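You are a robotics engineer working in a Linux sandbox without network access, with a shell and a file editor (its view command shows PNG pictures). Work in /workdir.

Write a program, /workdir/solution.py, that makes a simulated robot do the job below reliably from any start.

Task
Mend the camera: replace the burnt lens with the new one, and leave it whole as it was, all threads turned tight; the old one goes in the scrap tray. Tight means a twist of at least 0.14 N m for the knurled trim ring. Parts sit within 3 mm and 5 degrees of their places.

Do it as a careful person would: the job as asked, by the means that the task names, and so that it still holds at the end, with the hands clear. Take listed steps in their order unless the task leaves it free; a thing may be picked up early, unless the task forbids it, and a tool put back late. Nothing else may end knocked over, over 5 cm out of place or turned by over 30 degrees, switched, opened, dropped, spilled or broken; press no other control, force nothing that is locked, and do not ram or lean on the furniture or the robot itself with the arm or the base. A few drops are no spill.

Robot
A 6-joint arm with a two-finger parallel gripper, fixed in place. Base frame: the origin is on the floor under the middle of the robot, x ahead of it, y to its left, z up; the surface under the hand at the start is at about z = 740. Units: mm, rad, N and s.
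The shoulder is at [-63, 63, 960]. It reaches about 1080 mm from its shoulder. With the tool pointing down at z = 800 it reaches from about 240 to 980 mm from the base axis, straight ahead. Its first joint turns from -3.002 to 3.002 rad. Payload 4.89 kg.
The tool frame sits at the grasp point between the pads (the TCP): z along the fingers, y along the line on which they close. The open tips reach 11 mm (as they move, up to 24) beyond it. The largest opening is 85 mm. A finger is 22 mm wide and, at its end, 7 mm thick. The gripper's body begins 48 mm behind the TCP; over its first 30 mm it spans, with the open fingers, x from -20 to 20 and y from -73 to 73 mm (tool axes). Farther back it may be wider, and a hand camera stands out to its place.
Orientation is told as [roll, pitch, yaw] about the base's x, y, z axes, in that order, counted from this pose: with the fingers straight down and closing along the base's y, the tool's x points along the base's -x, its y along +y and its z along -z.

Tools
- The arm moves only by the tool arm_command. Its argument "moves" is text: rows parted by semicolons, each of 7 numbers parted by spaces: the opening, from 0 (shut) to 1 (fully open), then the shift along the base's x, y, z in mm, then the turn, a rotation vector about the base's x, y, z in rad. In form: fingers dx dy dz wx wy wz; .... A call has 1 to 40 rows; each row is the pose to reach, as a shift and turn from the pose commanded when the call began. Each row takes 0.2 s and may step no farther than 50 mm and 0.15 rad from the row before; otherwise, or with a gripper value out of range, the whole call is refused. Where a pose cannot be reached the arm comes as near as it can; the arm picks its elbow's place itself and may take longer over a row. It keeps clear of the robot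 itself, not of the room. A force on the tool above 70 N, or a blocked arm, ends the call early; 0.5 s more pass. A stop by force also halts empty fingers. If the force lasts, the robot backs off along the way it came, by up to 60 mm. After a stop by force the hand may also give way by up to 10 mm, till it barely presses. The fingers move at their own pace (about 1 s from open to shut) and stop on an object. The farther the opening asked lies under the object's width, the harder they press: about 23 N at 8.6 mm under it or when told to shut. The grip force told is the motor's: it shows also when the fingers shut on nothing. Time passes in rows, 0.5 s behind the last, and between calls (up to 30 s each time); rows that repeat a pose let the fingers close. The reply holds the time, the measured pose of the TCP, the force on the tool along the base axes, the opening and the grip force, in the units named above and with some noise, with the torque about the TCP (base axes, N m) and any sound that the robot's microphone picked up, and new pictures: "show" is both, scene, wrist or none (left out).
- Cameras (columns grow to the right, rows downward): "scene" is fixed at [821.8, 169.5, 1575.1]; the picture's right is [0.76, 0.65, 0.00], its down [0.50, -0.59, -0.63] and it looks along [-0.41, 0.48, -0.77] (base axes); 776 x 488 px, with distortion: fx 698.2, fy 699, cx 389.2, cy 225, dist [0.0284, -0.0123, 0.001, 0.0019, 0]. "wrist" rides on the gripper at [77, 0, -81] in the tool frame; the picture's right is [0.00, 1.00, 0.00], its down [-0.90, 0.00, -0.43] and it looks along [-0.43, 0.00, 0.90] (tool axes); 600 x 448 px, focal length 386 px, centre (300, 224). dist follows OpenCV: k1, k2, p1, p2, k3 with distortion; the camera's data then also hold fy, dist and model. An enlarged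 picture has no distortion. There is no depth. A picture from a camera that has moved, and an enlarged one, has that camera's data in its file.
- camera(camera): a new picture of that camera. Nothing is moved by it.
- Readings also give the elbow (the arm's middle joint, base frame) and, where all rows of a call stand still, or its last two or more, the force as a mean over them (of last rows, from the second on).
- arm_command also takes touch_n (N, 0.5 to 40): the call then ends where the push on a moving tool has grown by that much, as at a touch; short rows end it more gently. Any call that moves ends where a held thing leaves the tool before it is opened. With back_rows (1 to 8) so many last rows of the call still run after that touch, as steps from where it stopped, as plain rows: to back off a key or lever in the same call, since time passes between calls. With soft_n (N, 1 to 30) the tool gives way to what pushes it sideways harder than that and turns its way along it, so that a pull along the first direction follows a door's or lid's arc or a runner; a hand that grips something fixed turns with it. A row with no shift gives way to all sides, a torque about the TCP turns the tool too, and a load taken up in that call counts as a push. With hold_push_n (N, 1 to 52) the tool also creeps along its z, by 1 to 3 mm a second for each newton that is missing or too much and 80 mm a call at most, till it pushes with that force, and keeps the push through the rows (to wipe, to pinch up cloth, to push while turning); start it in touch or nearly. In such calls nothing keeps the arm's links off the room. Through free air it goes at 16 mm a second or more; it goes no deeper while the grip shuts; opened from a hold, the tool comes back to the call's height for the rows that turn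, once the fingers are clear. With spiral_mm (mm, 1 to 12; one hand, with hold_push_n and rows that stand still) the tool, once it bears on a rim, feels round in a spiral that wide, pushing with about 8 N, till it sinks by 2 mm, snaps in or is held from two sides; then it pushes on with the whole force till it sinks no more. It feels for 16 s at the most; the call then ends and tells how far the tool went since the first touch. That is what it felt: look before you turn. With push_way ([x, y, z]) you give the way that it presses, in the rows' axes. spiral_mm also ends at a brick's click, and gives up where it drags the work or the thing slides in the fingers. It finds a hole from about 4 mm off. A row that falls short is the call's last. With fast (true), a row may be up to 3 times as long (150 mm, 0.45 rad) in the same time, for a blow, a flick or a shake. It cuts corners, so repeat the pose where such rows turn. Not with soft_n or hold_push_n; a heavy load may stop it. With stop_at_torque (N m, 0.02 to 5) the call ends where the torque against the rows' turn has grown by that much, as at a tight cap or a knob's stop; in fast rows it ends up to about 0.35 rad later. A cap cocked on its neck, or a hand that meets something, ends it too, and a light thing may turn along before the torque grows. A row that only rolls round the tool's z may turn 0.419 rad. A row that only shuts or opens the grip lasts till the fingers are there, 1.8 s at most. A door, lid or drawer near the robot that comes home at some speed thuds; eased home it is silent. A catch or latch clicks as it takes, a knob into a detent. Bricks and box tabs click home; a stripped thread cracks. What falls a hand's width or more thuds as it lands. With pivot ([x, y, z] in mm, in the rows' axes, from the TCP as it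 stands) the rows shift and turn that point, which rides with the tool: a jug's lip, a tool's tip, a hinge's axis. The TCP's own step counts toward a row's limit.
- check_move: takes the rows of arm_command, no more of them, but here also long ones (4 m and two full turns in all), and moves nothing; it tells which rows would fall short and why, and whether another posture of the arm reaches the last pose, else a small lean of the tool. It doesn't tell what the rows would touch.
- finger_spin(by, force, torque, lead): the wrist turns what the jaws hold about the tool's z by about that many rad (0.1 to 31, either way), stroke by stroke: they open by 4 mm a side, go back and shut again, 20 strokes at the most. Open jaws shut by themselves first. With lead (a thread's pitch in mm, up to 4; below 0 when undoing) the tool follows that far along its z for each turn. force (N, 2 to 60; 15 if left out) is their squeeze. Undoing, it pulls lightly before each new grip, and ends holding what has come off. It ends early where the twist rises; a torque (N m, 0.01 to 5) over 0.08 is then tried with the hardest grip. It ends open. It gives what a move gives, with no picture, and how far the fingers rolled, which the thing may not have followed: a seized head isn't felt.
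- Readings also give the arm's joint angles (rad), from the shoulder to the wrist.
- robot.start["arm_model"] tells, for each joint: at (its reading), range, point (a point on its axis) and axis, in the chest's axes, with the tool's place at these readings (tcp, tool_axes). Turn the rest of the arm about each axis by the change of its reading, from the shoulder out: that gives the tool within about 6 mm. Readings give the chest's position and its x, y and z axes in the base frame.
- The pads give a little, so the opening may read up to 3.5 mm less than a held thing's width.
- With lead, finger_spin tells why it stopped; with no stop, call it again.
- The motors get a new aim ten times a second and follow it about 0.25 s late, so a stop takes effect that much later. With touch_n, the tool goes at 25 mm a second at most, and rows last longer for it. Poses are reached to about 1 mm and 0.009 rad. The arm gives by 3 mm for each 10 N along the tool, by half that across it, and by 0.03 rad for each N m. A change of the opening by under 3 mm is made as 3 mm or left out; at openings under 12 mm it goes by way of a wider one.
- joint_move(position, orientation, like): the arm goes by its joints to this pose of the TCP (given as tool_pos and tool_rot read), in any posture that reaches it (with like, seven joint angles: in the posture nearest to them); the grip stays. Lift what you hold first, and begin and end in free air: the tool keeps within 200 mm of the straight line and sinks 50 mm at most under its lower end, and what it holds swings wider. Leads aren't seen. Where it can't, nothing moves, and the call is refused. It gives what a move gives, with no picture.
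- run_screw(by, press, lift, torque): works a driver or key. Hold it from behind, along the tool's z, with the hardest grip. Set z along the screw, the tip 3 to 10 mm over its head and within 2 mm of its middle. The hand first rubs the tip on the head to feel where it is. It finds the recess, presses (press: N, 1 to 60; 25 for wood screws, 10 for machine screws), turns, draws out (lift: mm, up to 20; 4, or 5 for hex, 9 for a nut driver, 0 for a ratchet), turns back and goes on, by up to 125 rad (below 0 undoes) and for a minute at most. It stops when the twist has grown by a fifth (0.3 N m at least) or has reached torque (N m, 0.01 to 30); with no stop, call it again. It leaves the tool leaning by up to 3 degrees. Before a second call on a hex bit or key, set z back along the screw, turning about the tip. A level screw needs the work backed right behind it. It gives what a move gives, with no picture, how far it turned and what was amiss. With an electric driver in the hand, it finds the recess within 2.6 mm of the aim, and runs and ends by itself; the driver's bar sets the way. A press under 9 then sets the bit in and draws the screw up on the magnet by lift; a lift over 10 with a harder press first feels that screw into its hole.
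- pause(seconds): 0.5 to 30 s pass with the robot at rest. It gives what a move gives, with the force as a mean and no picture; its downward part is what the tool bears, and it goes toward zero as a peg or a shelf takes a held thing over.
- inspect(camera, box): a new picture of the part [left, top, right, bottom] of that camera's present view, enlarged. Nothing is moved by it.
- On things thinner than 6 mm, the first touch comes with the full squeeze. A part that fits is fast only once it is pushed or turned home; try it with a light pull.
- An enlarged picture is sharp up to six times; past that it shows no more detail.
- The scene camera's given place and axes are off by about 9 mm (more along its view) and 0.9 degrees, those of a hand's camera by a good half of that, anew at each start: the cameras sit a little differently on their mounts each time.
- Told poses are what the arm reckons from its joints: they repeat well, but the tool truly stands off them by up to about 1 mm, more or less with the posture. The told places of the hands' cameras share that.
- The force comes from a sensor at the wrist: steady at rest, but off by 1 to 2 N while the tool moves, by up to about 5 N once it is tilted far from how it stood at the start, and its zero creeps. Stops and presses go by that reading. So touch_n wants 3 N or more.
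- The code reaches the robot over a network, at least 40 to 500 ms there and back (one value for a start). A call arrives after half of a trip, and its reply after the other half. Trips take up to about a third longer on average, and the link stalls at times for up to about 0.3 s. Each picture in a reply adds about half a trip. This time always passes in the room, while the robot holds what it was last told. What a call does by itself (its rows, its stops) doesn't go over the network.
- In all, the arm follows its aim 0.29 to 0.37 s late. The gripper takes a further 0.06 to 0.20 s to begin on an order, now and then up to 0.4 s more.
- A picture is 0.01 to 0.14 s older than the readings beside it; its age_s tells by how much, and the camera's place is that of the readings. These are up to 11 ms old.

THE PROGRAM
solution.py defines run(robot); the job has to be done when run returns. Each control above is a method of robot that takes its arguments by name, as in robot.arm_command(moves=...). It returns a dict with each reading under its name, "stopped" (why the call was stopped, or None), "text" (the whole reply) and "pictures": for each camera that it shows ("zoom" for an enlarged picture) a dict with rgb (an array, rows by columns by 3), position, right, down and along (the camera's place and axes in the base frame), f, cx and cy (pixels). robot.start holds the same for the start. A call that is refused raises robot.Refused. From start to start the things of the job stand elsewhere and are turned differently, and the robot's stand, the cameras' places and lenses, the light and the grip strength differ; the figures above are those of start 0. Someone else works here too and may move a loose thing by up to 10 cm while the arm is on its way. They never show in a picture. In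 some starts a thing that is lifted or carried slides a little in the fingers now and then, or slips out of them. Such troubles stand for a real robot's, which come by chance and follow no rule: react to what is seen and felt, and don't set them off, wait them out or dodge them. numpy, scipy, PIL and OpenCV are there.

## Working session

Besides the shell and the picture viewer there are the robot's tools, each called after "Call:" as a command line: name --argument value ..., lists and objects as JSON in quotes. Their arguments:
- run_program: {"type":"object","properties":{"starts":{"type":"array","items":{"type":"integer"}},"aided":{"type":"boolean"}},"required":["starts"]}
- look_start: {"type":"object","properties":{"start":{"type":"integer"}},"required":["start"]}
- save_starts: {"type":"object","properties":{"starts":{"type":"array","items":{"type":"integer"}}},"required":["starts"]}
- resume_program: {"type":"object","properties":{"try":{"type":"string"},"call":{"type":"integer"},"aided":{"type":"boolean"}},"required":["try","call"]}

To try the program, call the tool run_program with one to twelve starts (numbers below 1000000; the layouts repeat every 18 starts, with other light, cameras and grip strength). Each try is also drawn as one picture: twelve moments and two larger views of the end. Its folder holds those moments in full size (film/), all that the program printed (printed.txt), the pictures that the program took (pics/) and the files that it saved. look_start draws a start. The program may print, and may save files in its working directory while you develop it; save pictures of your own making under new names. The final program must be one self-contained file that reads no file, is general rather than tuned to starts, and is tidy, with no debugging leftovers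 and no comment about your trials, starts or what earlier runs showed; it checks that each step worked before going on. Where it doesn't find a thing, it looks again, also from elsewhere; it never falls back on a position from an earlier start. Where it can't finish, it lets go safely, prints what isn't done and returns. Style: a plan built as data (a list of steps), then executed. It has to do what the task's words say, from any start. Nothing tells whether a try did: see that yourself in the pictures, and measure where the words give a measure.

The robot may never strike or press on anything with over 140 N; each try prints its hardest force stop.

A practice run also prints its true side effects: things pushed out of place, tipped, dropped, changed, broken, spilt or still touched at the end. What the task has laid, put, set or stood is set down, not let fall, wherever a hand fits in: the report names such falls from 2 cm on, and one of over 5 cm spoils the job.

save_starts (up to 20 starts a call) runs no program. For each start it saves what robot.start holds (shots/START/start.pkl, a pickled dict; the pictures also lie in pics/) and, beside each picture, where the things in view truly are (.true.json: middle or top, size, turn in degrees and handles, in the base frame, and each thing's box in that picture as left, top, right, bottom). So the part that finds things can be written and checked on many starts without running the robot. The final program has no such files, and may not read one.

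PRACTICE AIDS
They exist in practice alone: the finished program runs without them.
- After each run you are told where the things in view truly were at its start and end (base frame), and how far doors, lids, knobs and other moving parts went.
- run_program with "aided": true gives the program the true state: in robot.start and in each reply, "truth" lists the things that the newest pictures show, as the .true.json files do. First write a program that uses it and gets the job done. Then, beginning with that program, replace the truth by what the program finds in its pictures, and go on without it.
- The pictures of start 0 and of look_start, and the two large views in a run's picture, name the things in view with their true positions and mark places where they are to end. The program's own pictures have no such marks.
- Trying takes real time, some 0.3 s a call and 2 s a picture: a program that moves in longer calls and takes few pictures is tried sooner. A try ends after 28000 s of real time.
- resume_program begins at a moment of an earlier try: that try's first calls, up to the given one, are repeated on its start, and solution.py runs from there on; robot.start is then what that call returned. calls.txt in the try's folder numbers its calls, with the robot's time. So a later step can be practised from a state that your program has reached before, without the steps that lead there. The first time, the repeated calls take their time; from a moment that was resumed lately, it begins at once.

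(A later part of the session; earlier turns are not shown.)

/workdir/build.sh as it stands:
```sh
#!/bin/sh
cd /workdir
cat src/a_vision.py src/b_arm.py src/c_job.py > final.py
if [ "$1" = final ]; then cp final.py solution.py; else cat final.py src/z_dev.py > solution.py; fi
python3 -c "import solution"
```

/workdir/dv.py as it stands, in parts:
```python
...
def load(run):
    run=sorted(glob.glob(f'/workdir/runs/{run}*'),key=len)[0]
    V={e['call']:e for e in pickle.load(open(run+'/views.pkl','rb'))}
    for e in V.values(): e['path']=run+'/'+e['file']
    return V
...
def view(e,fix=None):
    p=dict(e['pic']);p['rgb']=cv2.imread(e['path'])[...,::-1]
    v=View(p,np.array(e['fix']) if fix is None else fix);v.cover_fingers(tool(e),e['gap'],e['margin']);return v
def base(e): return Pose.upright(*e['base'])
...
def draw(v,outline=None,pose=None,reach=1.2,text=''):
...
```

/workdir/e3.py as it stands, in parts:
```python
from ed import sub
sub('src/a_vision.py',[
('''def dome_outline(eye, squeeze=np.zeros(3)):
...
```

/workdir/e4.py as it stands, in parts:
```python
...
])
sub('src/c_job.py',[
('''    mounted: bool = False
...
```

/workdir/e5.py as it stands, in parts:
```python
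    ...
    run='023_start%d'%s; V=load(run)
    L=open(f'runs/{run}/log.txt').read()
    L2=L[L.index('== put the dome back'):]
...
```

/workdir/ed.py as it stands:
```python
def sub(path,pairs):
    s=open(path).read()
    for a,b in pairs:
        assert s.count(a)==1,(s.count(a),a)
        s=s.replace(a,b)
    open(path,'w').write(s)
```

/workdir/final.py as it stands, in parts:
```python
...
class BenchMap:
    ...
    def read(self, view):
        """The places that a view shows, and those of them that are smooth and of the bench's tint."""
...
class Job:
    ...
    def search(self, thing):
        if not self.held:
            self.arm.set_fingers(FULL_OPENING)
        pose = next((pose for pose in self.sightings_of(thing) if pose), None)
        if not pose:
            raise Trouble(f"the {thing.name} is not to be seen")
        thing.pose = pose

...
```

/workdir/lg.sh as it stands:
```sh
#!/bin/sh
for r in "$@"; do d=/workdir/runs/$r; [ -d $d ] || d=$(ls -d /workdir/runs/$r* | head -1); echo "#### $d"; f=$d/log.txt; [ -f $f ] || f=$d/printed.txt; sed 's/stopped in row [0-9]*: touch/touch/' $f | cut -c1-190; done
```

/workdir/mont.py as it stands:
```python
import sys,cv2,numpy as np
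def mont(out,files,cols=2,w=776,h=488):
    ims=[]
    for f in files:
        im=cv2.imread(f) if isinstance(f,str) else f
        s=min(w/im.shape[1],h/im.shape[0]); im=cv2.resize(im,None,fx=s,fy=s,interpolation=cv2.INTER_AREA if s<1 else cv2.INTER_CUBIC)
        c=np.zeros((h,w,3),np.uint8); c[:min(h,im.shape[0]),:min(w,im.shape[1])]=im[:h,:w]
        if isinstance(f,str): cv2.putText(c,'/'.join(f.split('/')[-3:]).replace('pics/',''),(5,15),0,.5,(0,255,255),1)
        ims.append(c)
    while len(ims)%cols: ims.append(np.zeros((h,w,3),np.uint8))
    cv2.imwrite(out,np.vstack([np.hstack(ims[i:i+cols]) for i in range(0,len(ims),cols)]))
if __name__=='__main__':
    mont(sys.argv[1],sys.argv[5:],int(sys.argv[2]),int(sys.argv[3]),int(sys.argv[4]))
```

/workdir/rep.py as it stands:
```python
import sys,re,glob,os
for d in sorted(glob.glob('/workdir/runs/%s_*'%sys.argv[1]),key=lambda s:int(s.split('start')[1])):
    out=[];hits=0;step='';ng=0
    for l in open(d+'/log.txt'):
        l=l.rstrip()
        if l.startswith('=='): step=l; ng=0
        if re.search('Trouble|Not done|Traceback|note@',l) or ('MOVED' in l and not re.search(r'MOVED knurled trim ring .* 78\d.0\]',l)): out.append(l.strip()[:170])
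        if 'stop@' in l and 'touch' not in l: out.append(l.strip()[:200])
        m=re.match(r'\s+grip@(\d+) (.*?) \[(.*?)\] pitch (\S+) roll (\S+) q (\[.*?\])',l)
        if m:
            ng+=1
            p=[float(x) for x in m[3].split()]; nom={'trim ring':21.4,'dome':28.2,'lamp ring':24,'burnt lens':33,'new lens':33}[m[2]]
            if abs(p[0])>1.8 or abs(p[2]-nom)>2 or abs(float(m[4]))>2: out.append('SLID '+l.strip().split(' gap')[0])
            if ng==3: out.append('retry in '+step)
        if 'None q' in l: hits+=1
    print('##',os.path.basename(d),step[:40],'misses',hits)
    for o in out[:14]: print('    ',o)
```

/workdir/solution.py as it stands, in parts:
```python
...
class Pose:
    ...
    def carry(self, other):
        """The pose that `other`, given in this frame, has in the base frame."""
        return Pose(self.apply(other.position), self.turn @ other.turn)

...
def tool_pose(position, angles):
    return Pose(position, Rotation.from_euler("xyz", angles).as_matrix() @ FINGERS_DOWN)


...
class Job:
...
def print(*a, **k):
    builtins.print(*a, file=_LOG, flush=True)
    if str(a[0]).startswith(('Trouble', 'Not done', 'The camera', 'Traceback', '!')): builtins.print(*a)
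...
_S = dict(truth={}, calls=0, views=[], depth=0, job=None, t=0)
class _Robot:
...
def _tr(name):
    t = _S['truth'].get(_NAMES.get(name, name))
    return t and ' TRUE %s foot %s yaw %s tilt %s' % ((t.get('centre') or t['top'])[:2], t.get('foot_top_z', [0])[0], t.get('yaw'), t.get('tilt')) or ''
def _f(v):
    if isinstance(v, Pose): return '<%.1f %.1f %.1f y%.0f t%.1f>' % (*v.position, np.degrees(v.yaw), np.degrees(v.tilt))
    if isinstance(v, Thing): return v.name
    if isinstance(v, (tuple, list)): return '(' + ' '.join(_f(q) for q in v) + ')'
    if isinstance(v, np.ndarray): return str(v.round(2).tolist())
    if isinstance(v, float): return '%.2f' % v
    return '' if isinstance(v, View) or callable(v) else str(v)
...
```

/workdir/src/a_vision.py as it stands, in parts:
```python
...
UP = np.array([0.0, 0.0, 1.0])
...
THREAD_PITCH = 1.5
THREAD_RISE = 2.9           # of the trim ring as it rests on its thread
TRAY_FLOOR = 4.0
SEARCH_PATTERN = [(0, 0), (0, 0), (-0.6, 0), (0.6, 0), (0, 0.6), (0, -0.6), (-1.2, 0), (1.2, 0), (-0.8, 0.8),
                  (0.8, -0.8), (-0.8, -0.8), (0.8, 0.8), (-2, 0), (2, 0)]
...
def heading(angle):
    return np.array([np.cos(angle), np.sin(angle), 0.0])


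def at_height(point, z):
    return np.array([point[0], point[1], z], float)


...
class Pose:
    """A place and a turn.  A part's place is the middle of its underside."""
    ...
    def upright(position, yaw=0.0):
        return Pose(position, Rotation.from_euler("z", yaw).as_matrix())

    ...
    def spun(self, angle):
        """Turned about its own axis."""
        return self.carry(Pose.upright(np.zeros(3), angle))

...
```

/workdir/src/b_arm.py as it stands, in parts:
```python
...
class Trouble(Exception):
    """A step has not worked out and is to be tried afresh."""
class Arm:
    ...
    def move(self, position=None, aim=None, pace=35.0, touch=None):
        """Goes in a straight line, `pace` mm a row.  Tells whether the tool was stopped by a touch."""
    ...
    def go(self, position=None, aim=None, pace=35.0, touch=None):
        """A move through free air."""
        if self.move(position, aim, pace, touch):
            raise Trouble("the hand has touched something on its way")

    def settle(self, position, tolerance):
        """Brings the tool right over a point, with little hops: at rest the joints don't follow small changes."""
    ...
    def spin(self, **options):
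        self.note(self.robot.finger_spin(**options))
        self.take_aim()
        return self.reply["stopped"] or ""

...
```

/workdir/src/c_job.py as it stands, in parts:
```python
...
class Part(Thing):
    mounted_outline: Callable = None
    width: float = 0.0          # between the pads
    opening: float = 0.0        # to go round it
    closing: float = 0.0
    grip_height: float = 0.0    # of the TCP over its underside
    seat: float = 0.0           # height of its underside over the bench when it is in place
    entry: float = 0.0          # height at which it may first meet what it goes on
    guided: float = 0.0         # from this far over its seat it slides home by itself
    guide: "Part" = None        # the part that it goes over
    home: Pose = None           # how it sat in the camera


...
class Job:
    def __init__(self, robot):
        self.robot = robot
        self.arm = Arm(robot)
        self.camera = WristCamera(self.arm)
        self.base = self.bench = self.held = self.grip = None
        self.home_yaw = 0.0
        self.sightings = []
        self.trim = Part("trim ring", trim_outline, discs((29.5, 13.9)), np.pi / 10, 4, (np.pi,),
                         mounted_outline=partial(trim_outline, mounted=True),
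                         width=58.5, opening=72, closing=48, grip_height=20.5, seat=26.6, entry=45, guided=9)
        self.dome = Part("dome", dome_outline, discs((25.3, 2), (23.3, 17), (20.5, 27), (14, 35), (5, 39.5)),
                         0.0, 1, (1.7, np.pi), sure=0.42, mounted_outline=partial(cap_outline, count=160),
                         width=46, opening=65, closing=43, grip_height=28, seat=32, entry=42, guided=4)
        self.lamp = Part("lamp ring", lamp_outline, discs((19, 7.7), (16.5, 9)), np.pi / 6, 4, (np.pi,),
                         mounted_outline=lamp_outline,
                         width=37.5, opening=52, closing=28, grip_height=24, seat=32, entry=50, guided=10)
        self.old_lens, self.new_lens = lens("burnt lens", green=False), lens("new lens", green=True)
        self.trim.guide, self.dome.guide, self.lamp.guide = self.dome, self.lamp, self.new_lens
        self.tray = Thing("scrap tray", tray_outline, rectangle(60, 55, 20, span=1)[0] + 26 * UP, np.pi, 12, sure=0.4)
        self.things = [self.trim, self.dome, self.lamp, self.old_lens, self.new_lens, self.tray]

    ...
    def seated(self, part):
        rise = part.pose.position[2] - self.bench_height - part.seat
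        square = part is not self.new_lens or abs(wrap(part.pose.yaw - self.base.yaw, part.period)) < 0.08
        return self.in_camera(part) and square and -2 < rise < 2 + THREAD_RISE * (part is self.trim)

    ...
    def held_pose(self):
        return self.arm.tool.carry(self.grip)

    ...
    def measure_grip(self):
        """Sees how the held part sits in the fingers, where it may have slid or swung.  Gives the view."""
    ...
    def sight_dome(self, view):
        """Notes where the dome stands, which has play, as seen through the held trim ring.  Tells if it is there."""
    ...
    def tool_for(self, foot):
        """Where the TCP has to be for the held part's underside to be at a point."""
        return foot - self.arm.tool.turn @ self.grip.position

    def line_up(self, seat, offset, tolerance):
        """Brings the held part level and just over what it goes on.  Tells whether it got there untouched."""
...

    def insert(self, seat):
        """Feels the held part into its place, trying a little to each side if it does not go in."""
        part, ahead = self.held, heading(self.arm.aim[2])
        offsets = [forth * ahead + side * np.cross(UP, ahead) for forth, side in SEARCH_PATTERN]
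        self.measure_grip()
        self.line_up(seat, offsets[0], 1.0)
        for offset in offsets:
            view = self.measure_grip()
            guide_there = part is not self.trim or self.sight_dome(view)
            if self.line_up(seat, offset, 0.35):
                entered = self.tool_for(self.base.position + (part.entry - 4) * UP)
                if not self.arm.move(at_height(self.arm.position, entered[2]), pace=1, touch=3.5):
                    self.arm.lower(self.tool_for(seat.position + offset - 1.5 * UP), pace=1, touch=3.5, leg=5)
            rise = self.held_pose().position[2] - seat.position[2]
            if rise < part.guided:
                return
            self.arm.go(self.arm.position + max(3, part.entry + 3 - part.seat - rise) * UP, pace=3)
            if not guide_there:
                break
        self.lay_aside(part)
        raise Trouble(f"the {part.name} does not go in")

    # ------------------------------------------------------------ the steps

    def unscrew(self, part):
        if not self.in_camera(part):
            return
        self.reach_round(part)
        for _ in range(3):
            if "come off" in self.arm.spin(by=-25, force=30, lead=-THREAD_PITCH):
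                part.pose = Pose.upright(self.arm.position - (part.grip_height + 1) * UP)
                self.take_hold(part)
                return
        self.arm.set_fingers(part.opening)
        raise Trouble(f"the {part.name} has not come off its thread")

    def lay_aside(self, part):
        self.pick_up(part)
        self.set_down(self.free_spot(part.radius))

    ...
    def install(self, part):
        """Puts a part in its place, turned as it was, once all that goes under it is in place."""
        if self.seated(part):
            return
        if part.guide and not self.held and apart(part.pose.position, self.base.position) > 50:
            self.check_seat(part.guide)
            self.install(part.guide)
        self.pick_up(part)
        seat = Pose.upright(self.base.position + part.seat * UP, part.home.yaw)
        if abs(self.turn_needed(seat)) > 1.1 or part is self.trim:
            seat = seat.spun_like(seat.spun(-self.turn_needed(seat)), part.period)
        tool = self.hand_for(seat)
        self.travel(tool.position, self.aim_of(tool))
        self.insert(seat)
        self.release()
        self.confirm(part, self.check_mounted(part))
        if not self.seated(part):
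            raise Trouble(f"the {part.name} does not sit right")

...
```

View /workdir/runs/033_start31/film.png

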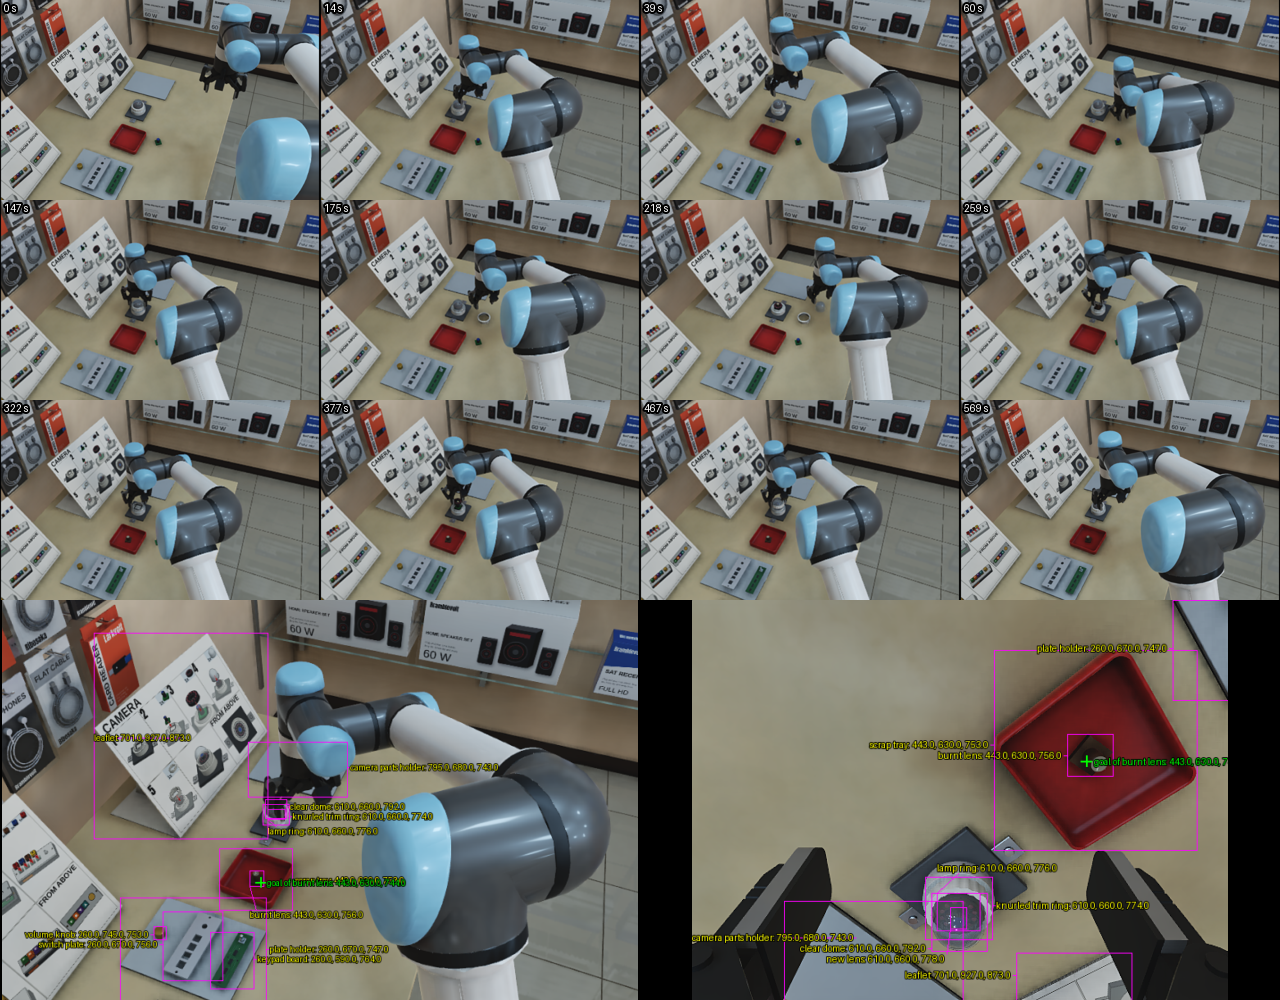

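```bash
cd /workdir && cat > e6.py <<'E'
from dv import *
import re
ims=[]
for s in (30,31,33,35,36,41):
    run='033_start%d'%s; V=load(run)
    L=open(f'runs/{run}/log.txt').read()
    L2=L[L.index('== put the new lens in'):]
    c=[int(m[0]) for m in re.findall(r'examine@(\d+) new lens (<)',L2)][-1]
    c2=int(re.search(r'check_mounted@(\d+) new lens',L2)[1])
    c3=int(re.search(r'check_mounted@(\d+) burnt lens',L)[1])
    for k in (c,c2,c3):
        e=V[k]; ims.append(cv2.resize(draw(view(e),text=f'{s} {k} yaw {e["truth"]["new lens"].get("yaw")}'),(450,336)))
cv2.imwrite('m.png',np.vstack([np.hstack([ims[3*i+j] for i in range(4)]) for j in range(3)]))
E
python3 e6.py; ./lg.sh 033_start31 | sed -n '1,75p' | cut -c1-175
```

```text
#### /workdir/runs/033_start31
== find the camera @1 t=0 cpu=1
== calibrate the wrist camera @6 t=7 cpu=6
   cal [-0.911, 6.397, 3.422, -0.001, 0.005, -0.012] <610.1 659.8 740.0 y-0 t0.0> [0.86 0.91 0.85 0.6  0.83 0.84]
== find the tray, the new lens and free room @18 t=28 cpu=7
   examine@23 scrap tray <443.0 630.6 740.1 y88 t0.0> q [0.86]  TRUE [443.0, 630.0] foot 0 yaw 88.0 tilt None
   examine@24 new lens None q [0.18, 0.23]  TRUE [478.0, 511.0] foot 740.0 yaw -144.0 tilt 0
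   examine@25 new lens None q [0.18, 0.29]  TRUE [478.0, 511.0] foot 740.0 yaw -144.0 tilt 0
   examine@26 new lens None q [0.2, 0.32]  TRUE [478.0, 511.0] foot 740.0 yaw -144.0 tilt 0
   examine@30 new lens <478.7 511.2 739.9 y36 t0.0> q [0.89]  TRUE [478.0, 511.0] foot 740.0 yaw -144.0 tilt 0
== feel the height of the bench @36 t=51 cpu=20
   spot@40 [604.05, 536.82, 740.0]
   stop@42 touch [604.0, 537.0, 763.5] [-0.6, 0.1, 0.2] 29.6
== unscrew the trim ring @43 t=64 cpu=20
   check_mounted@47 trim ring <610.1 659.6 766.8 y4 t0.1> q [0.8, 0.79]  TRUE [610.0, 660.0] foot 767.0 yaw 0.0 tilt 0
   MOVED knurled trim ring [610.0, 660.0, 774.0] -> [610.0, 660.0, 782.0] 149.0 0 call 52
   spin {'by': -25, 'force': 30, 'lead': -1.5} it has come off its thread and is still held [609.9, 660.0, 797.1] [-0.009, 0.002, -2.848] -15.184 58.8
== lay the trim ring aside @53 t=148 cpu=21
   grip@55 trim ring [0.79 0.10 22.56] pitch 0.4 roll -0.7 q [0.49, 0.89] gap 58.8 <610.6 660.2 787.8 y-8 t0.3>  TRUE [610.0, 660.0] foot 788.0 yaw 149.0 tilt 0
   spot@59 [607.05, 533.82, 739.7]
   grip@60 trim ring [0.61 -0.30 22.56] pitch 0.4 roll -0.7 q [0.85, 0.86] gap 58.8 <607.0 533.1 822.3 y-158 t0.8>  TRUE [607.0, 534.0] foot 822.0 yaw 0.0 tilt 1
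   stop@63 touch [607.9, 534.2, 762.8] [-0.2, 0.2, 0.5] 58.8
   release@63 trim ring [  -2.3 -126.2    0.5]
   examine@66 trim ring <608.3 534.0 739.8 y-158 t0.0> q [0.93]  TRUE [608.0, 534.0] foot 740.0 yaw 0.0 tilt 0
== lay the dome aside @66 t=172 cpu=22
   check_mounted@70 dome <610.2 659.9 771.7 y-0 t0.0> q [0.87, 0.87]  TRUE [610.0, 660.0] foot 772.0 yaw 0.0 tilt 0
   grip@83 dome [-0.21 -0.22 28.26] pitch -0.1 roll -0.1 q [0.48, 0.45] gap 45.6 <609.9 660.3 785.6 y-0 t0.0>  TRUE [610.0, 661.0] foot 786.0 yaw -1.0 tilt 0
   spot@87 [697.05, 485.82, 739.7]
   grip@88 dome [-0.31 -0.39 28.26] pitch -0.1 roll -0.1 q [0.73, 0.79] gap 45.6 <697.7 485.7 798.9 y-0 t0.0>  TRUE [698.0, 486.0] foot 799.0 yaw -1.0 tilt 0
   stop@91 touch [696.5, 486.3, 768.1] [-0.6, -0.4, 0.6] 45.6
   release@91 dome [ 8.700e+01 -1.735e+02  1.000e-01]
   examine@94 dome <696.9 486.6 739.6 y-0 t0.0> q [0.73]  TRUE [697.0, 487.0] foot 740.0 yaw -1.0 tilt 0
== lay the lamp ring aside @94 t=218 cpu=23
   check_mounted@98 lamp ring <610.1 659.8 771.8 y-15 t0.0> q [0.69, 0.69]  TRUE [610.0, 660.0] foot 772.0 yaw 0.0 tilt 0
   grip@104 lamp ring [0.01 -0.46 24.47] pitch -0.1 roll -0.1 q [0.75, 0.75] gap 36.8 <610.8 659.2 793.7 y-15 t0.1>  TRUE [611.0, 660.0] foot 794.0 yaw 0.0 tilt 0
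   spot@108 [553.05, 458.82, 739.7]
   grip@109 lamp ring [0.00 -0.33 24.47] pitch -0.1 roll -0.1 q [0.93, 0.93] gap 36.8 <552.8 458.7 798.9 y-15 t0.0>  TRUE [553.0, 459.0] foot 799.0 yaw 0.0 tilt 0
   stop@112 touch [553.3, 459.1, 764.3] [-1.0, 0.4, 0.9] 36.8
   release@112 lamp ring [-5.640e+01 -2.009e+02  1.000e-01]
   examine@115 lamp ring <553.7 458.8 739.7 y-15 t0.0> q [0.91]  TRUE [553.0, 459.0] foot 740.0 yaw 0.0 tilt 0
== put the burnt lens in the scrap tray @115 t=251 cpu=24
   check_mounted@119 burnt lens <610.3 659.9 765.6 y-0 t0.0> q [0.77, 0.79]  TRUE [610.0, 660.0] foot 766.0 yaw 0.0 tilt 0
   grip@131 burnt lens [0.03 -0.10 33.40] pitch -0.1 roll -0.0 q [0.8, 0.8] gap 14.0 <610.1 660.2 775.6 y-0 t0.0>  TRUE [610.0, 660.0] foot 776.0 yaw 0.0 tilt 0
   examine@135 scrap tray <443.3 630.1 739.7 y87 t0.0> q [0.84]  TRUE [443.0, 630.0] foot 0 yaw 88.0 tilt None
   grip@137 burnt lens [-0.13 -0.64 33.40] pitch -0.1 roll -0.0 q [0.78, 0.77] gap 14.0 <443.8 630.5 788.4 y-0 t0.4>  TRUE [443.0, 631.0] foot 789.0 yaw 0.0 tilt 0
   stop@140 touch [442.8, 630.1, 777.0] [-0.1, -0.1, 0.9] 14.0
   release@140 burnt lens [-166.8  -30.     3.9]
   examine@143 burnt lens <442.7 629.8 744.0 y15 t0.3> q [0.48, 0.9]  TRUE [443.0, 630.0] foot 744.0 yaw 15.0 tilt 0
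   examine@148 scrap tray <443.5 630.3 739.4 y87 t0.0> q [0.89]  TRUE [443.0, 630.0] foot 0 yaw 88.0 tilt None
   examine@149 burnt lens <442.6 629.8 744.2 y15 t0.3> q [0.68, 0.91]  TRUE [443.0, 630.0] foot 744.0 yaw 15.0 tilt 0
== measure the empty socket @149 t=301 cpu=29
   cal [-0.78, 6.374, 3.735, -0.002, 0.004, -0.012] <610.2 659.9 739.7 y-0 t0.0> [0.88 0.9  0.85 0.65 0.64 0.85 0.69 0.85 0.94 0.93]
== put the new lens in @160 t=322 cpu=29
   examine@165 new lens <478.7 510.9 739.6 y36 t0.0> q [0.89]  TRUE [478.0, 511.0] foot 740.0 yaw -144.0 tilt 0
   grip@170 new lens [0.23 -0.53 33.32] pitch -0.1 roll 0.2 q [0.8, 0.8] gap 14.0 <478.2 510.6 754.7 y36 t0.0>  TRUE [478.0, 511.0] foot 755.0 yaw -144.0 tilt 0
   grip@173 new lens [0.04 -0.55 33.32] pitch -0.1 roll 0.2 q [0.8, 0.83] gap 14.0 <610.5 659.9 788.5 y-0 t0.3>  TRUE [610.0, 660.0] foot 789.0 yaw -180.0 tilt 0
   lined@174 True ahead 0.33 side -0.56 foot 35.0
   grip@175 new lens [0.24 -0.18 33.32] pitch -0.1 roll 0.2 q [0.79, 0.79] gap 14.0 <610.4 659.8 774.7 y-0 t0.3>  TRUE [610.0, 660.0] foot 775.0 yaw -180.0 tilt 0
   lined@175 True ahead 0.13 side -0.19 foot 35.0
   release@177 new lens [ 0.2  0.1 25.9]
   check_mounted@180 new lens <610.6 660.1 765.7 y0 t0.0> q [0.79, 0.72]  TRUE [610.0, 660.0] foot 766.0 yaw -180.0 tilt 0
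== put the lamp ring back @180 t=352 cpu=30
   check_mounted@183 new lens <610.9 660.4 765.6 y-0 t0.0> q [0.88, 0.86]  TRUE [610.0, 660.0] foot 766.0 yaw -180.0 tilt 0
   examine@187 lamp ring <553.7 459.1 739.9 y-15 t0.0> q [0.92]  TRUE [553.0, 459.0] foot 740.0 yaw 0.0 tilt 0
   grip@192 lamp ring [0.19 -0.50 24.33] pitch -0.1 roll 0.1 q [0.93, 0.92] gap 36.8 <553.9 458.7 754.2 y-14 t0.0>  TRUE [553.0, 459.0] foot 754.0 yaw 1.0 tilt 0
   grip@195 lamp ring [-0.03 -0.39 24.33] pitch -0.1 roll 0.1 q [0.76, 0.78] gap 36.8 <609.5 660.4 798.7 y-15 t0.3>  TRUE [609.0, 660.0] foot 799.0 yaw 0.0 tilt 0
   lined@197 True ahead -0.26 side -0.15 foot 53.2
   grip@198 lamp ring [0.18 -0.21 24.33] pitch -0.1 roll 0.1 q [0.72, 0.74] gap 36.8 <610.6 660.1 792.9 y-15 t0.3>  TRUE [610.0, 660.0] foot 793.0 yaw 0.0 tilt 0
   lined@202 True ahead 0.02 side -0.18 foot 53.3
   release@207 lamp ring [ 0.6  0.5 32.2]
   check_mounted@210 lamp ring <610.8 660.3 771.9 y-15 t0.0> q [0.7, 0.7]  TRUE [610.0, 660.0] foot 772.0 yaw 0.0 tilt 0
== put the dome back @210 t=399 cpu=32
   check_mounted@213 lamp ring <610.5 660.2 771.8 y-15 t0.0> q [0.71, 0.71]  TRUE [610.0, 660.0] foot 772.0 yaw 0.0 tilt 0
   examine@217 dome <697.5 486.6 739.7 y-0 t0.0> q [0.73]  TRUE [697.0, 487.0] foot 740.0 yaw -1.0 tilt 0
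   grip@225 dome [0.53 -0.20 28.18] pitch -0.0 roll -0.0 q [0.78, 0.77] gap 45.6 <697.3 486.3 754.3 y-0 t0.0>  TRUE [697.0, 486.0] foot 755.0 yaw -1.0 tilt 0
```

View /workdir/m.png

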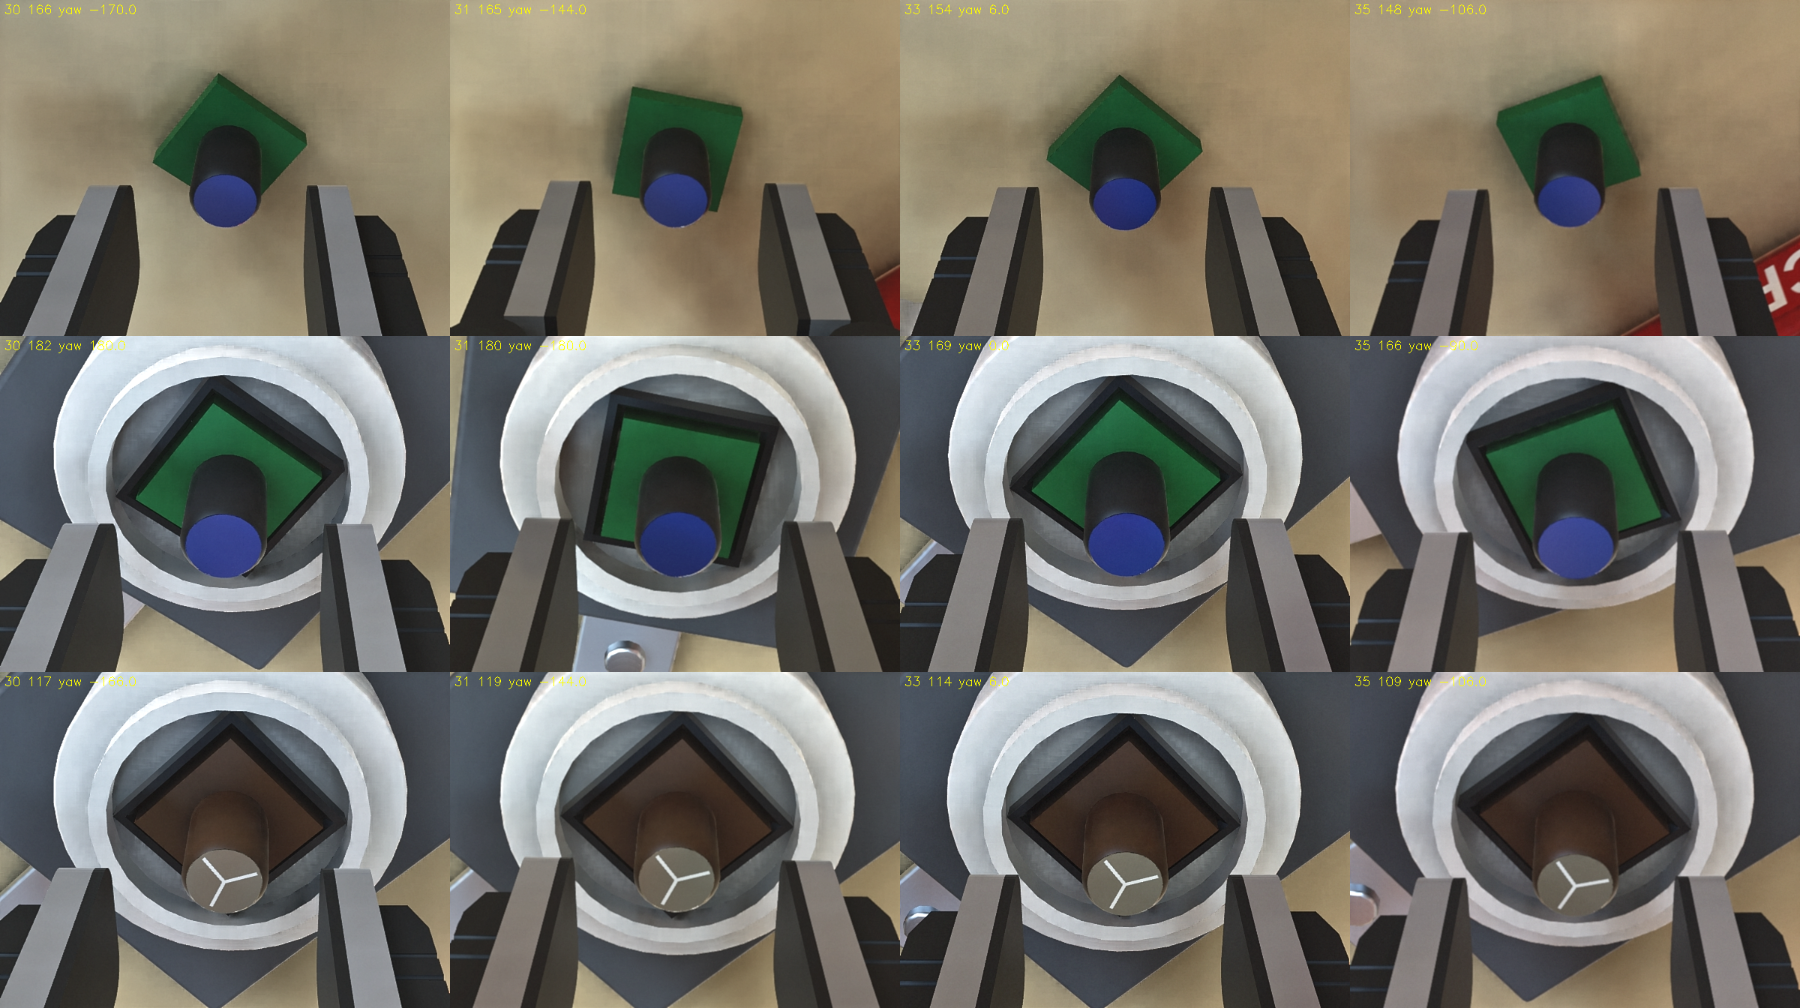

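```bash
cd /workdir && for s in 31 34; do ./lg.sh 033_start$s | sed -n '/== put the trim/,/== see/p' | cut -c1-175; done; ./lg.sh 023_start28 | sed -n '/== unscrew/,/== lay the lamp/p' | cut -c1-175; grep -h 'spin.*-25' runs/033_*/log.txt | cut -c50-170
```

```text
== put the trim ring back @236 t=439 cpu=33
   check_mounted@239 dome <609.7 660.0 771.7 y-0 t0.0> q [0.87, 0.87]  TRUE [610.0, 660.0] foot 772.0 yaw -1.0 tilt 0
   examine@243 trim ring <608.3 533.9 739.9 y-158 t0.0> q [0.92]  TRUE [608.0, 534.0] foot 740.0 yaw 0.0 tilt 0
   grip@248 trim ring [0.30 -0.28 20.72] pitch 0.0 roll -0.0 q [0.84, 0.84] gap 58.8 <607.9 533.6 755.0 y-158 t0.0>  TRUE [608.0, 534.0] foot 755.0 yaw 0.0 tilt 0
   grip@251 trim ring [0.23 -0.38 20.72] pitch 0.0 roll -0.0 q [0.85, 0.85] gap 58.8 <609.9 660.0 825.0 y-158 t0.1>  TRUE [610.0, 660.0] foot 825.0 yaw 0.0 tilt 0
   lined@253 True ahead 0.39 side -0.19 foot 47.8
   grip@254 trim ring [0.18 -0.58 20.72] pitch 0.0 roll -0.0 q [0.87, 0.87] gap 58.8 <610.3 660.0 787.5 y-158 t0.1>  TRUE [610.0, 660.0] foot 788.0 yaw 0.0 tilt 0
   dome@254 True [-2.60e-01 -2.00e-02  3.21e+01] [0.88]  TRUE [610.0, 660.0] foot 772.0 yaw -1.0 tilt 0
   lined@254 True ahead 0.30 side -0.19 foot 47.8
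   stop@258 touch [610.1, 661.4, 792.0] [-0.2, -0.4, 0.6] 58.8
   release@258 trim ring [ 0.2  0.9 31.6]
   check_mounted@261 trim ring <610.2 659.7 769.4 y-151 t0.1> q [0.8, 0.56]  TRUE [610.0, 660.0] foot 770.0 yaw -12.0 tilt 0
== turn the trim ring tight @261 t=479 cpu=35
   check_mounted@265 trim ring <610.0 659.7 769.8 y-152 t0.0> q [0.78, 0.58]  TRUE [610.0, 660.0] foot 770.0 yaw -12.0 tilt 0
   spin {'by': 20, 'force': 20, 'lead': 1.5, 'torque': 0.35} the twist at the wrist rose to the torque asked for [610.5, 659.9, 788.3] [0.012, -0.002, 0.517] 12.654 72.8
   check_mounted@275 trim ring <610.2 659.7 766.5 y-152 t0.1> q [0.76, 0.77]  TRUE [610.0, 660.0] foot 767.0 yaw -12.0 tilt 0
== see that the burnt lens is still in the tray @275 t=560 cpu=36
== put the trim ring back @237 t=470 cpu=34
   check_mounted@240 dome <660.6 658.9 772.0 y-0 t0.0> q [0.85, 0.82]  TRUE [660.0, 659.0] foot 772.0 yaw 0.0 tilt 0
   examine@244 trim ring <628.1 533.4 740.1 y-158 t0.0> q [0.91]  TRUE [628.0, 534.0] foot 740.0 yaw 0.0 tilt 0
   grip@251 trim ring [0.05 0.35 20.50] pitch -0.1 roll -0.0 q [0.88, 0.88] gap 58.8 <627.6 533.5 755.3 y-158 t0.0>  TRUE [628.0, 534.0] foot 755.0 yaw 0.0 tilt 0
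   grip@254 trim ring [-0.08 0.29 20.50] pitch -0.1 roll -0.0 q [0.88, 0.9] gap 58.8 <660.4 660.0 824.8 y-158 t0.1>  TRUE [661.0, 660.0] foot 825.0 yaw 0.0 tilt 0
   lined@257 True ahead -0.02 side 0.14 foot 47.9
   grip@258 trim ring [0.16 0.68 21.05] pitch -0.2 roll -0.1 q [0.76, 0.88] gap 58.8 <660.0 659.1 787.3 y-158 t0.1>  TRUE [660.0, 660.0] foot 788.0 yaw 0.0 tilt 0
   dome@258 True [-2.00e-02 -5.80e-01  3.21e+01] [0.88]  TRUE [660.0, 659.0] foot 772.0 yaw 0.0 tilt 0
   lined@258 True ahead 0.01 side 0.23 foot 47.3
   stop@262 touch [661.6, 659.5, 792.5] [-0.1, 0.1, -0.1] 58.8
   release@262 trim ring [ 0.8  0.4 31.4]
   check_mounted@265 trim ring <660.1 659.4 769.6 y-153 t0.1> q [0.84, 0.61]  TRUE [660.0, 660.0] foot 770.0 yaw -13.0 tilt 0
== turn the trim ring tight @265 t=518 cpu=36
   check_mounted@269 trim ring <660.3 659.4 769.8 y-153 t0.2> q [0.85, 0.66]  TRUE [660.0, 660.0] foot 770.0 yaw -13.0 tilt 0
   spin {'by': 20, 'force': 20, 'lead': 1.5, 'torque': 0.35} the twist at the wrist rose to the torque asked for [661.4, 660.0, 789.5] [0.005, -0.007, 0.429] 12.671 72.8
   check_mounted@278 trim ring <660.2 659.5 766.8 y-153 t0.2> q [0.83, 0.82]  TRUE [660.0, 660.0] foot 767.0 yaw -13.0 tilt 0
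== see that the burnt lens is still in the tray @278 t=601 cpu=37
== unscrew the trim ring @40 t=64 cpu=16
   check_mounted@44 trim ring <609.0 659.6 766.0 y4 t0.1> q [0.78, 0.78]  TRUE [610.0, 660.0] foot 767.0 yaw 0.0 tilt 0
   MOVED knurled trim ring [610.0, 660.0, 774.0] -> [610.0, 660.0, 781.0] 140.0 0 call 53
   spin {'by': -25, 'force': 30, 'lead': -1.5} it has come off its thread and is still held [609.1, 660.0, 795.0] [0.014, -0.014, -3.014] -15.01 58.8
== lay the trim ring aside @54 t=153 cpu=16
   grip@56 trim ring [1.26 -0.26 21.40] pitch -0.8 roll 0.8 q [0.85, 0.83] gap 58.8 <610.3 660.5 791.6 y0 t0.0>  TRUE [610.0, 660.0] foot 792.0 yaw 140.0 tilt 0
   spot@60 [639.24, 533.81, 738.96]
   grip@61 trim ring [0.61 0.67 21.40] pitch -0.8 roll 0.8 q [0.88, 0.88] gap 58.8 <638.4 533.2 823.2 y-140 t1.0>  TRUE [639.0, 533.0] foot 824.0 yaw 0.0 tilt 1
   stop@64 touch [640.2, 533.6, 761.0] [-0.8, 0.0, 1.0] 58.8
   examine@67 trim ring <639.4 533.6 738.9 y-140 t0.0> q [0.94]  TRUE [640.0, 534.0] foot 740.0 yaw 0.0 tilt 0
== lay the dome aside @67 t=177 cpu=17
   check_mounted@71 dome <609.1 659.7 770.9 y-0 t0.0> q [0.87, 0.87]  TRUE [610.0, 660.0] foot 772.0 yaw 0.0 tilt 0
   MOVED clear dome [610.0, 660.0, 792.0] -> [612.0, 664.0, 795.0] -22.0 8 call 77
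   grip@79 dome [-1.77 0.20 25.72] pitch -6.9 roll 0.3 q [0.12, 0.4] gap 45.9 <609.8 661.3 787.3 y-0 t6.9>  TRUE [612.0, 664.0] foot 784.0 yaw -22.0 tilt 8
   spot@83 [477.24, 737.81, 738.96]
   grip@84 dome [-1.09 0.21 24.34] pitch -8.6 roll 0.7 q [0.56, 0.72] gap 45.9 <477.6 738.9 802.9 y-0 t8.6>  TRUE [481.0, 742.0] foot 799.0 yaw -22.0 tilt 8
   stop@87 touch [475.3, 733.0, 763.6] [-0.5, 0.4, -0.3] 45.5
   examine@90 dome <476.6 736.2 738.9 y15 t0.0> q [0.69]  TRUE [477.0, 737.0] foot 740.0 yaw -12.0 tilt 0
== lay the lamp ring aside @90 t=215 cpu=18
 has come off its thread and is still held [610.4, 659.5, 797.4] [-0.003, -0.005, -2.856] -15.184 58.8
 has come off its thread and is still held [609.9, 660.0, 797.1] [-0.009, 0.002, -2.848] -15.184 58.8
 has come off its thread and is still held [560.3, 759.9, 796.6] [-0.005, 0.002, -2.725] -15.184 58.0
 has come off its thread and is still held [611.1, 659.8, 797.2] [-0.005, -0.009, -2.852] -15.184 58.8
 has come off its thread and is still held [661.0, 659.7, 797.6] [-0.007, -0.01, -2.89] -15.184 58.8
 has come off its thread and is still held [510.4, 660.0, 796.8] [0.003, 0.004, -2.925] -15.01 58.3
 has come off its thread and is still held [610.0, 660.4, 796.3] [-0.002, 0.005, -2.846] -15.184 58.9
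 has come off its thread and is still held [510.6, 660.2, 796.2] [-0.014, 0.0, -2.925] -15.01 58.4
 has come off its thread and is still held [509.1, 710.5, 796.0] [0.009, -0.009, -2.721] -15.184 58.0
 has come off its thread and is still held [659.7, 660.4, 796.3] [-0.003, 0.003, -3.053] -15.01 58.9
 has come off its thread and is still held [610.6, 659.5, 795.9] [-0.009, -0.009, -3.016] -15.01 58.9
 has come off its thread and is still held [559.7, 710.7, 798.5] [0.002, 0.0, -2.759] -15.184 58.4
```

```bash
cd /workdir && python3 - <<'E'
from ed import sub
s=open('src/c_job.py').read()
a=s.index('    def insert(self, seat):'); b=s.index('    # ------------------------------------------------------------ the steps')
s=s[:a]+'''    def sink_to(self, height):
        """Lowers the held part straight down to a height over the bench.  Tells whether it got there untouched."""
        goal = self.tool_for(self.base.position + height * UP)
        return not self.arm.move(at_height(self.arm.position, goal[2]), pace=1, touch=3.5)

    def insert(self, seat):
        """Feels the held part into its place, trying a little to each side if it does not go in."""
        part, ahead = self.held, heading(self.arm.aim[2])
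        offsets = [forth * ahead + side * np.cross(UP, ahead) for forth, side in SEARCH_PATTERN]
        self.measure_grip()
        self.line_up(seat, offsets[0], 1.0)
        for trial, offset in enumerate(offsets):
            view = self.measure_grip()
            guide_there = part is not self.trim or self.sight_dome(view)
            if self.line_up(seat, offset, 0.35) and self.sink_to(max(part.entry - 8, part.seat + 2)):
                if part.guide:
                    self.arm.settle(self.tool_for(seat.position + offset), 0.35)
                self.sink_to(part.seat - 1.5)
            height = self.held_pose().position[2] - self.bench_height
            if height < part.seat + part.thread + min(part.guided, 1.3 + trial / 2):
                return
            self.arm.go(self.arm.position + max(3, part.entry + 3 - height) * UP, pace=3)
            if not guide_there:
                break
        self.lay_aside(part)
        raise Trouble(f"the {part.name} does not go in")

'''+s[b:]
open('src/c_job.py','w').write(s)
sub('src/a_vision.py',[('''THREAD_RISE = 2.9           # of the trim ring as it rests on its thread
''','')])
sub('src/c_job.py',[
('''    entry: float = 0.0 ''','''    thread: float = 0.0         # how much higher it rests before it is screwed on
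    entry: float = 0.0 '''),
('# from this far over its seat it slides home by itself','# from this far over its rest it slides home by itself'),
('''grip_height=20.5, seat=26.6, entry=45, guided=9)''','''grip_height=20.5, seat=26.6, thread=2.9, entry=45,
                         guided=6)'''),
('2 + THREAD_RISE * (part is self.trim)','2 + part.thread'),
('''            if "come off" in self.arm.spin(by=-25, force=30, lead=-THREAD_PITCH):
                part.pose = Pose.upright(self.arm.position - (part.grip_height + 1) * UP)
''','''            stop = self.arm.spin(by=-25, force=30, lead=-THREAD_PITCH)
            part.pose = part.pose.spun(-self.arm.reply["fingers rolled"])
            if "come off" in stop:
                part.pose = Pose.upright(self.arm.position - (part.grip_height + 1) * UP, part.pose.yaw)
'''),
('''> 1.1 or part is self.trim:''','''> 1.1:'''),
])
E
grep -n "THREAD_RISE" src/*; sed -n 1,3p runs/033_start31/calls.txt; grep -n -A12 'def spin' src/b_arm.py | head -8; grep -m2 -B1 -A3 finger_spin runs/033_start31/calls.txt
```

```text
1 0.1 s camera
2 0.2 s camera
3 4.6 s check_move
86:    def spin(self, **options):
87-        self.note(self.robot.finger_spin(**options))
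88-        self.take_aim()
89-        return self.reply["stopped"] or ""
90-
91-    def reaches(self, position, aim):
92-        reply = self.robot.check_move(moves=self.row(position - self.position, aim - self.aim))
93-        return "would fall short" not in reply["text"]
51 78.4 s arm_command
52 147.0 s finger_spin
53 148.2 s arm_command
54 150.1 s arm_command
55 150.2 s inspect
--
270 493.2 s arm_command
271 555.0 s finger_spin
272 556.6 s arm_command
273 558.7 s arm_command
274 560.3 s arm_command
```

```bash
cd /workdir && sed -i 's/self.arm.reply\["fingers rolled"\]/self.arm.reply.get("fingers rolled", 0.0)/' src/c_job.py && python3 rep.py 023 | grep -E '^##|SLID|MOVED' | cut -c1-130 | awk '/^##/{n=0} {if(n++<5)print}'; grep -l -i -E 'left the|slipp|thud' runs/*/printed.txt runs/*/log.txt 2>/dev/null | head; grep -h -i -E 'left the|slipp|thud' runs/*/printed.txt runs/*/log.txt | cut -c1-200 | sort | uniq -c | head
```

```text
## 023_start18 == take the hand away @285 t=528 cpu=30 misses 1
     MOVED clear dome [467.0, 576.0, 760.0] -> [374.0, 576.0, 760.0] 4.0 0 call 202
## 023_start19 == put the trim ring back @408 t=836 cpu misses 12
     MOVED clear dome [511.0, 661.0, 792.0] -> [443.0, 580.0, 759.0] -35.0 158 call 263
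     MOVED clear dome [444.0, 576.0, 760.0] -> [443.0, 576.0, 814.0] -36.0 180 call 328
     MOVED clear dome [443.0, 576.0, 814.0] -> [511.0, 660.0, 813.0] -39.0 180 call 329
## 023_start20 == take the hand away @290 t=557 cpu=30 misses 1
     MOVED knurled trim ring [567.0, 557.0, 747.0] -> [611.0, 525.0, 747.0] 0.0 0 call 233
     SLID grip@252 trim ring [0.39 0.03 18.72] pitch -0.2 roll -0.0 q [0.41, 0.92]
## 023_start21 == take the hand away @279 t=585 cpu=32 misses 0
## 023_start22 == take the hand away @269 t=534 cpu=31 misses 0
## 023_start23 == take the hand away @324 t=709 cpu=35 misses 0
     SLID grip@264 trim ring [-0.89 0.12 20.29] pitch 3.3 roll -0.5 q [0.85, 0.87]
     SLID grip@267 trim ring [-0.83 0.07 20.29] pitch 3.3 roll -0.5 q [0.92, 0.91]
     SLID grip@291 trim ring [0.18 0.39 21.04] pitch 4.2 roll 0.5 q [0.85, 0.85]
     SLID grip@294 trim ring [0.26 -0.00 21.04] pitch 4.2 roll 0.5 q [0.87, 0.87]
## 023_start24 == put the trim ring back @621 t=911 cpu misses 2
     MOVED clear dome [561.0, 659.0, 792.0] -> [579.0, 662.0, 794.0] 54.0 25 call 253
     MOVED clear dome [579.0, 662.0, 794.0] -> [574.0, 661.0, 795.0] 51.0 20 call 270
     SLID grip@296 trim ring [-0.04 0.18 20.60] pitch 3.4 roll -0.4 q [0.66, 0.89]
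     SLID grip@301 trim ring [-0.11 0.55 20.65] pitch 4.8 roll -0.4 q [0.63, 0.87]
## 023_start25 == take the hand away @279 t=550 cpu=30 misses 0
## 023_start26 == take the hand away @273 t=638 cpu=27 misses 0
## 023_start27 == take the hand away @278 t=595 cpu=27 misses 0
## 023_start28 == take the hand away @279 t=571 cpu=30 misses 0
     MOVED clear dome [610.0, 660.0, 792.0] -> [612.0, 664.0, 795.0] -22.0 8 call 77
     SLID grip@79 dome [-1.77 0.20 25.72] pitch -6.9 roll 0.3 q [0.12, 0.4]
     SLID grip@84 dome [-1.09 0.21 24.34] pitch -8.6 roll 0.7 q [0.56, 0.72]
## 023_start29 == take the hand away @279 t=617 cpu=36 misses 3
```

```bash
cd /workdir && cat > h_drop.py <<'E'

# ---- drop test
_D = dict(rng=None, todo=None, n=0)
_getattr = _Robot.__getattr__
def _ga(s, n):
    g = _getattr(s, n)
    if n != 'arm_command': return g
    def h(**k):
        j = _S['job']
        if _D['rng'] is None:
            _D['rng'] = rng = np.random.default_rng(abs(hash(tuple(s.start['force']) + tuple(s.start['tool_pos']))) % 2**32)
            _D['todo'] = {int(i): int(rng.integers(0, 3)) for i in rng.choice(DROP_STEPS, DROPS, replace=False)}
        rows = [[float(v) for v in r.split()] for r in k['moves'].split(';')]
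        st = _S.get('step')
        if j and j.held and j.arm.gripping and st in _D['todo'] and np.linalg.norm(rows[-1][1:4]) > 12 and rows[-1][3] > -3:
            _D['todo'][st] -= 1
            if _D['todo'][st] < 0 or np.linalg.norm(rows[-1][1:3]) > 100 and _D['rng'].random() < .6:
                del _D['todo'][st]
                i = int(_D['rng'].integers(0, len(rows) - 1)); o = min(1, (j.held.width + 8) / 85)
                new = rows[:i] + [[o] + rows[min(m, i + 2, len(rows) - 1)][1:] for m in range(i, i + 6)]
                r = g(moves=';'.join(' '.join('%.4f' % v for v in q) for q in new[:40]))
                p = tool_pose(r['tool_pos'], r['tool_rot']).carry(j.grip).position - j.base.position
                r = g(moves=';'.join(['%.4f 0 0 0 0 0 0' % rows[0][0]] * 2))
                print('! DROP', j.held.name, 'at', p.round(0), 'call', _S['calls'])
                r = dict(r); r['stopped'] = 'test drop'
                return r
        return g(**k)
    return h
_Robot.__getattr__ = _ga
_srch = Job.search
def _sw(self, thing):
    c = _S['calls']
    try: _srch(self, thing)
    finally: print('! searched', thing.name, c, '->', _S['calls'], _f(thing.pose), _tr(thing.name))
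Job.search = _sw
DROP_STEPS, DROPS = [5, 6, 7, 8, 10, 11, 12, 13], 2
E
./build.sh; cat h_drop.py >> solution.py; python3 -c "import solution"
```

```text
(no output)
```

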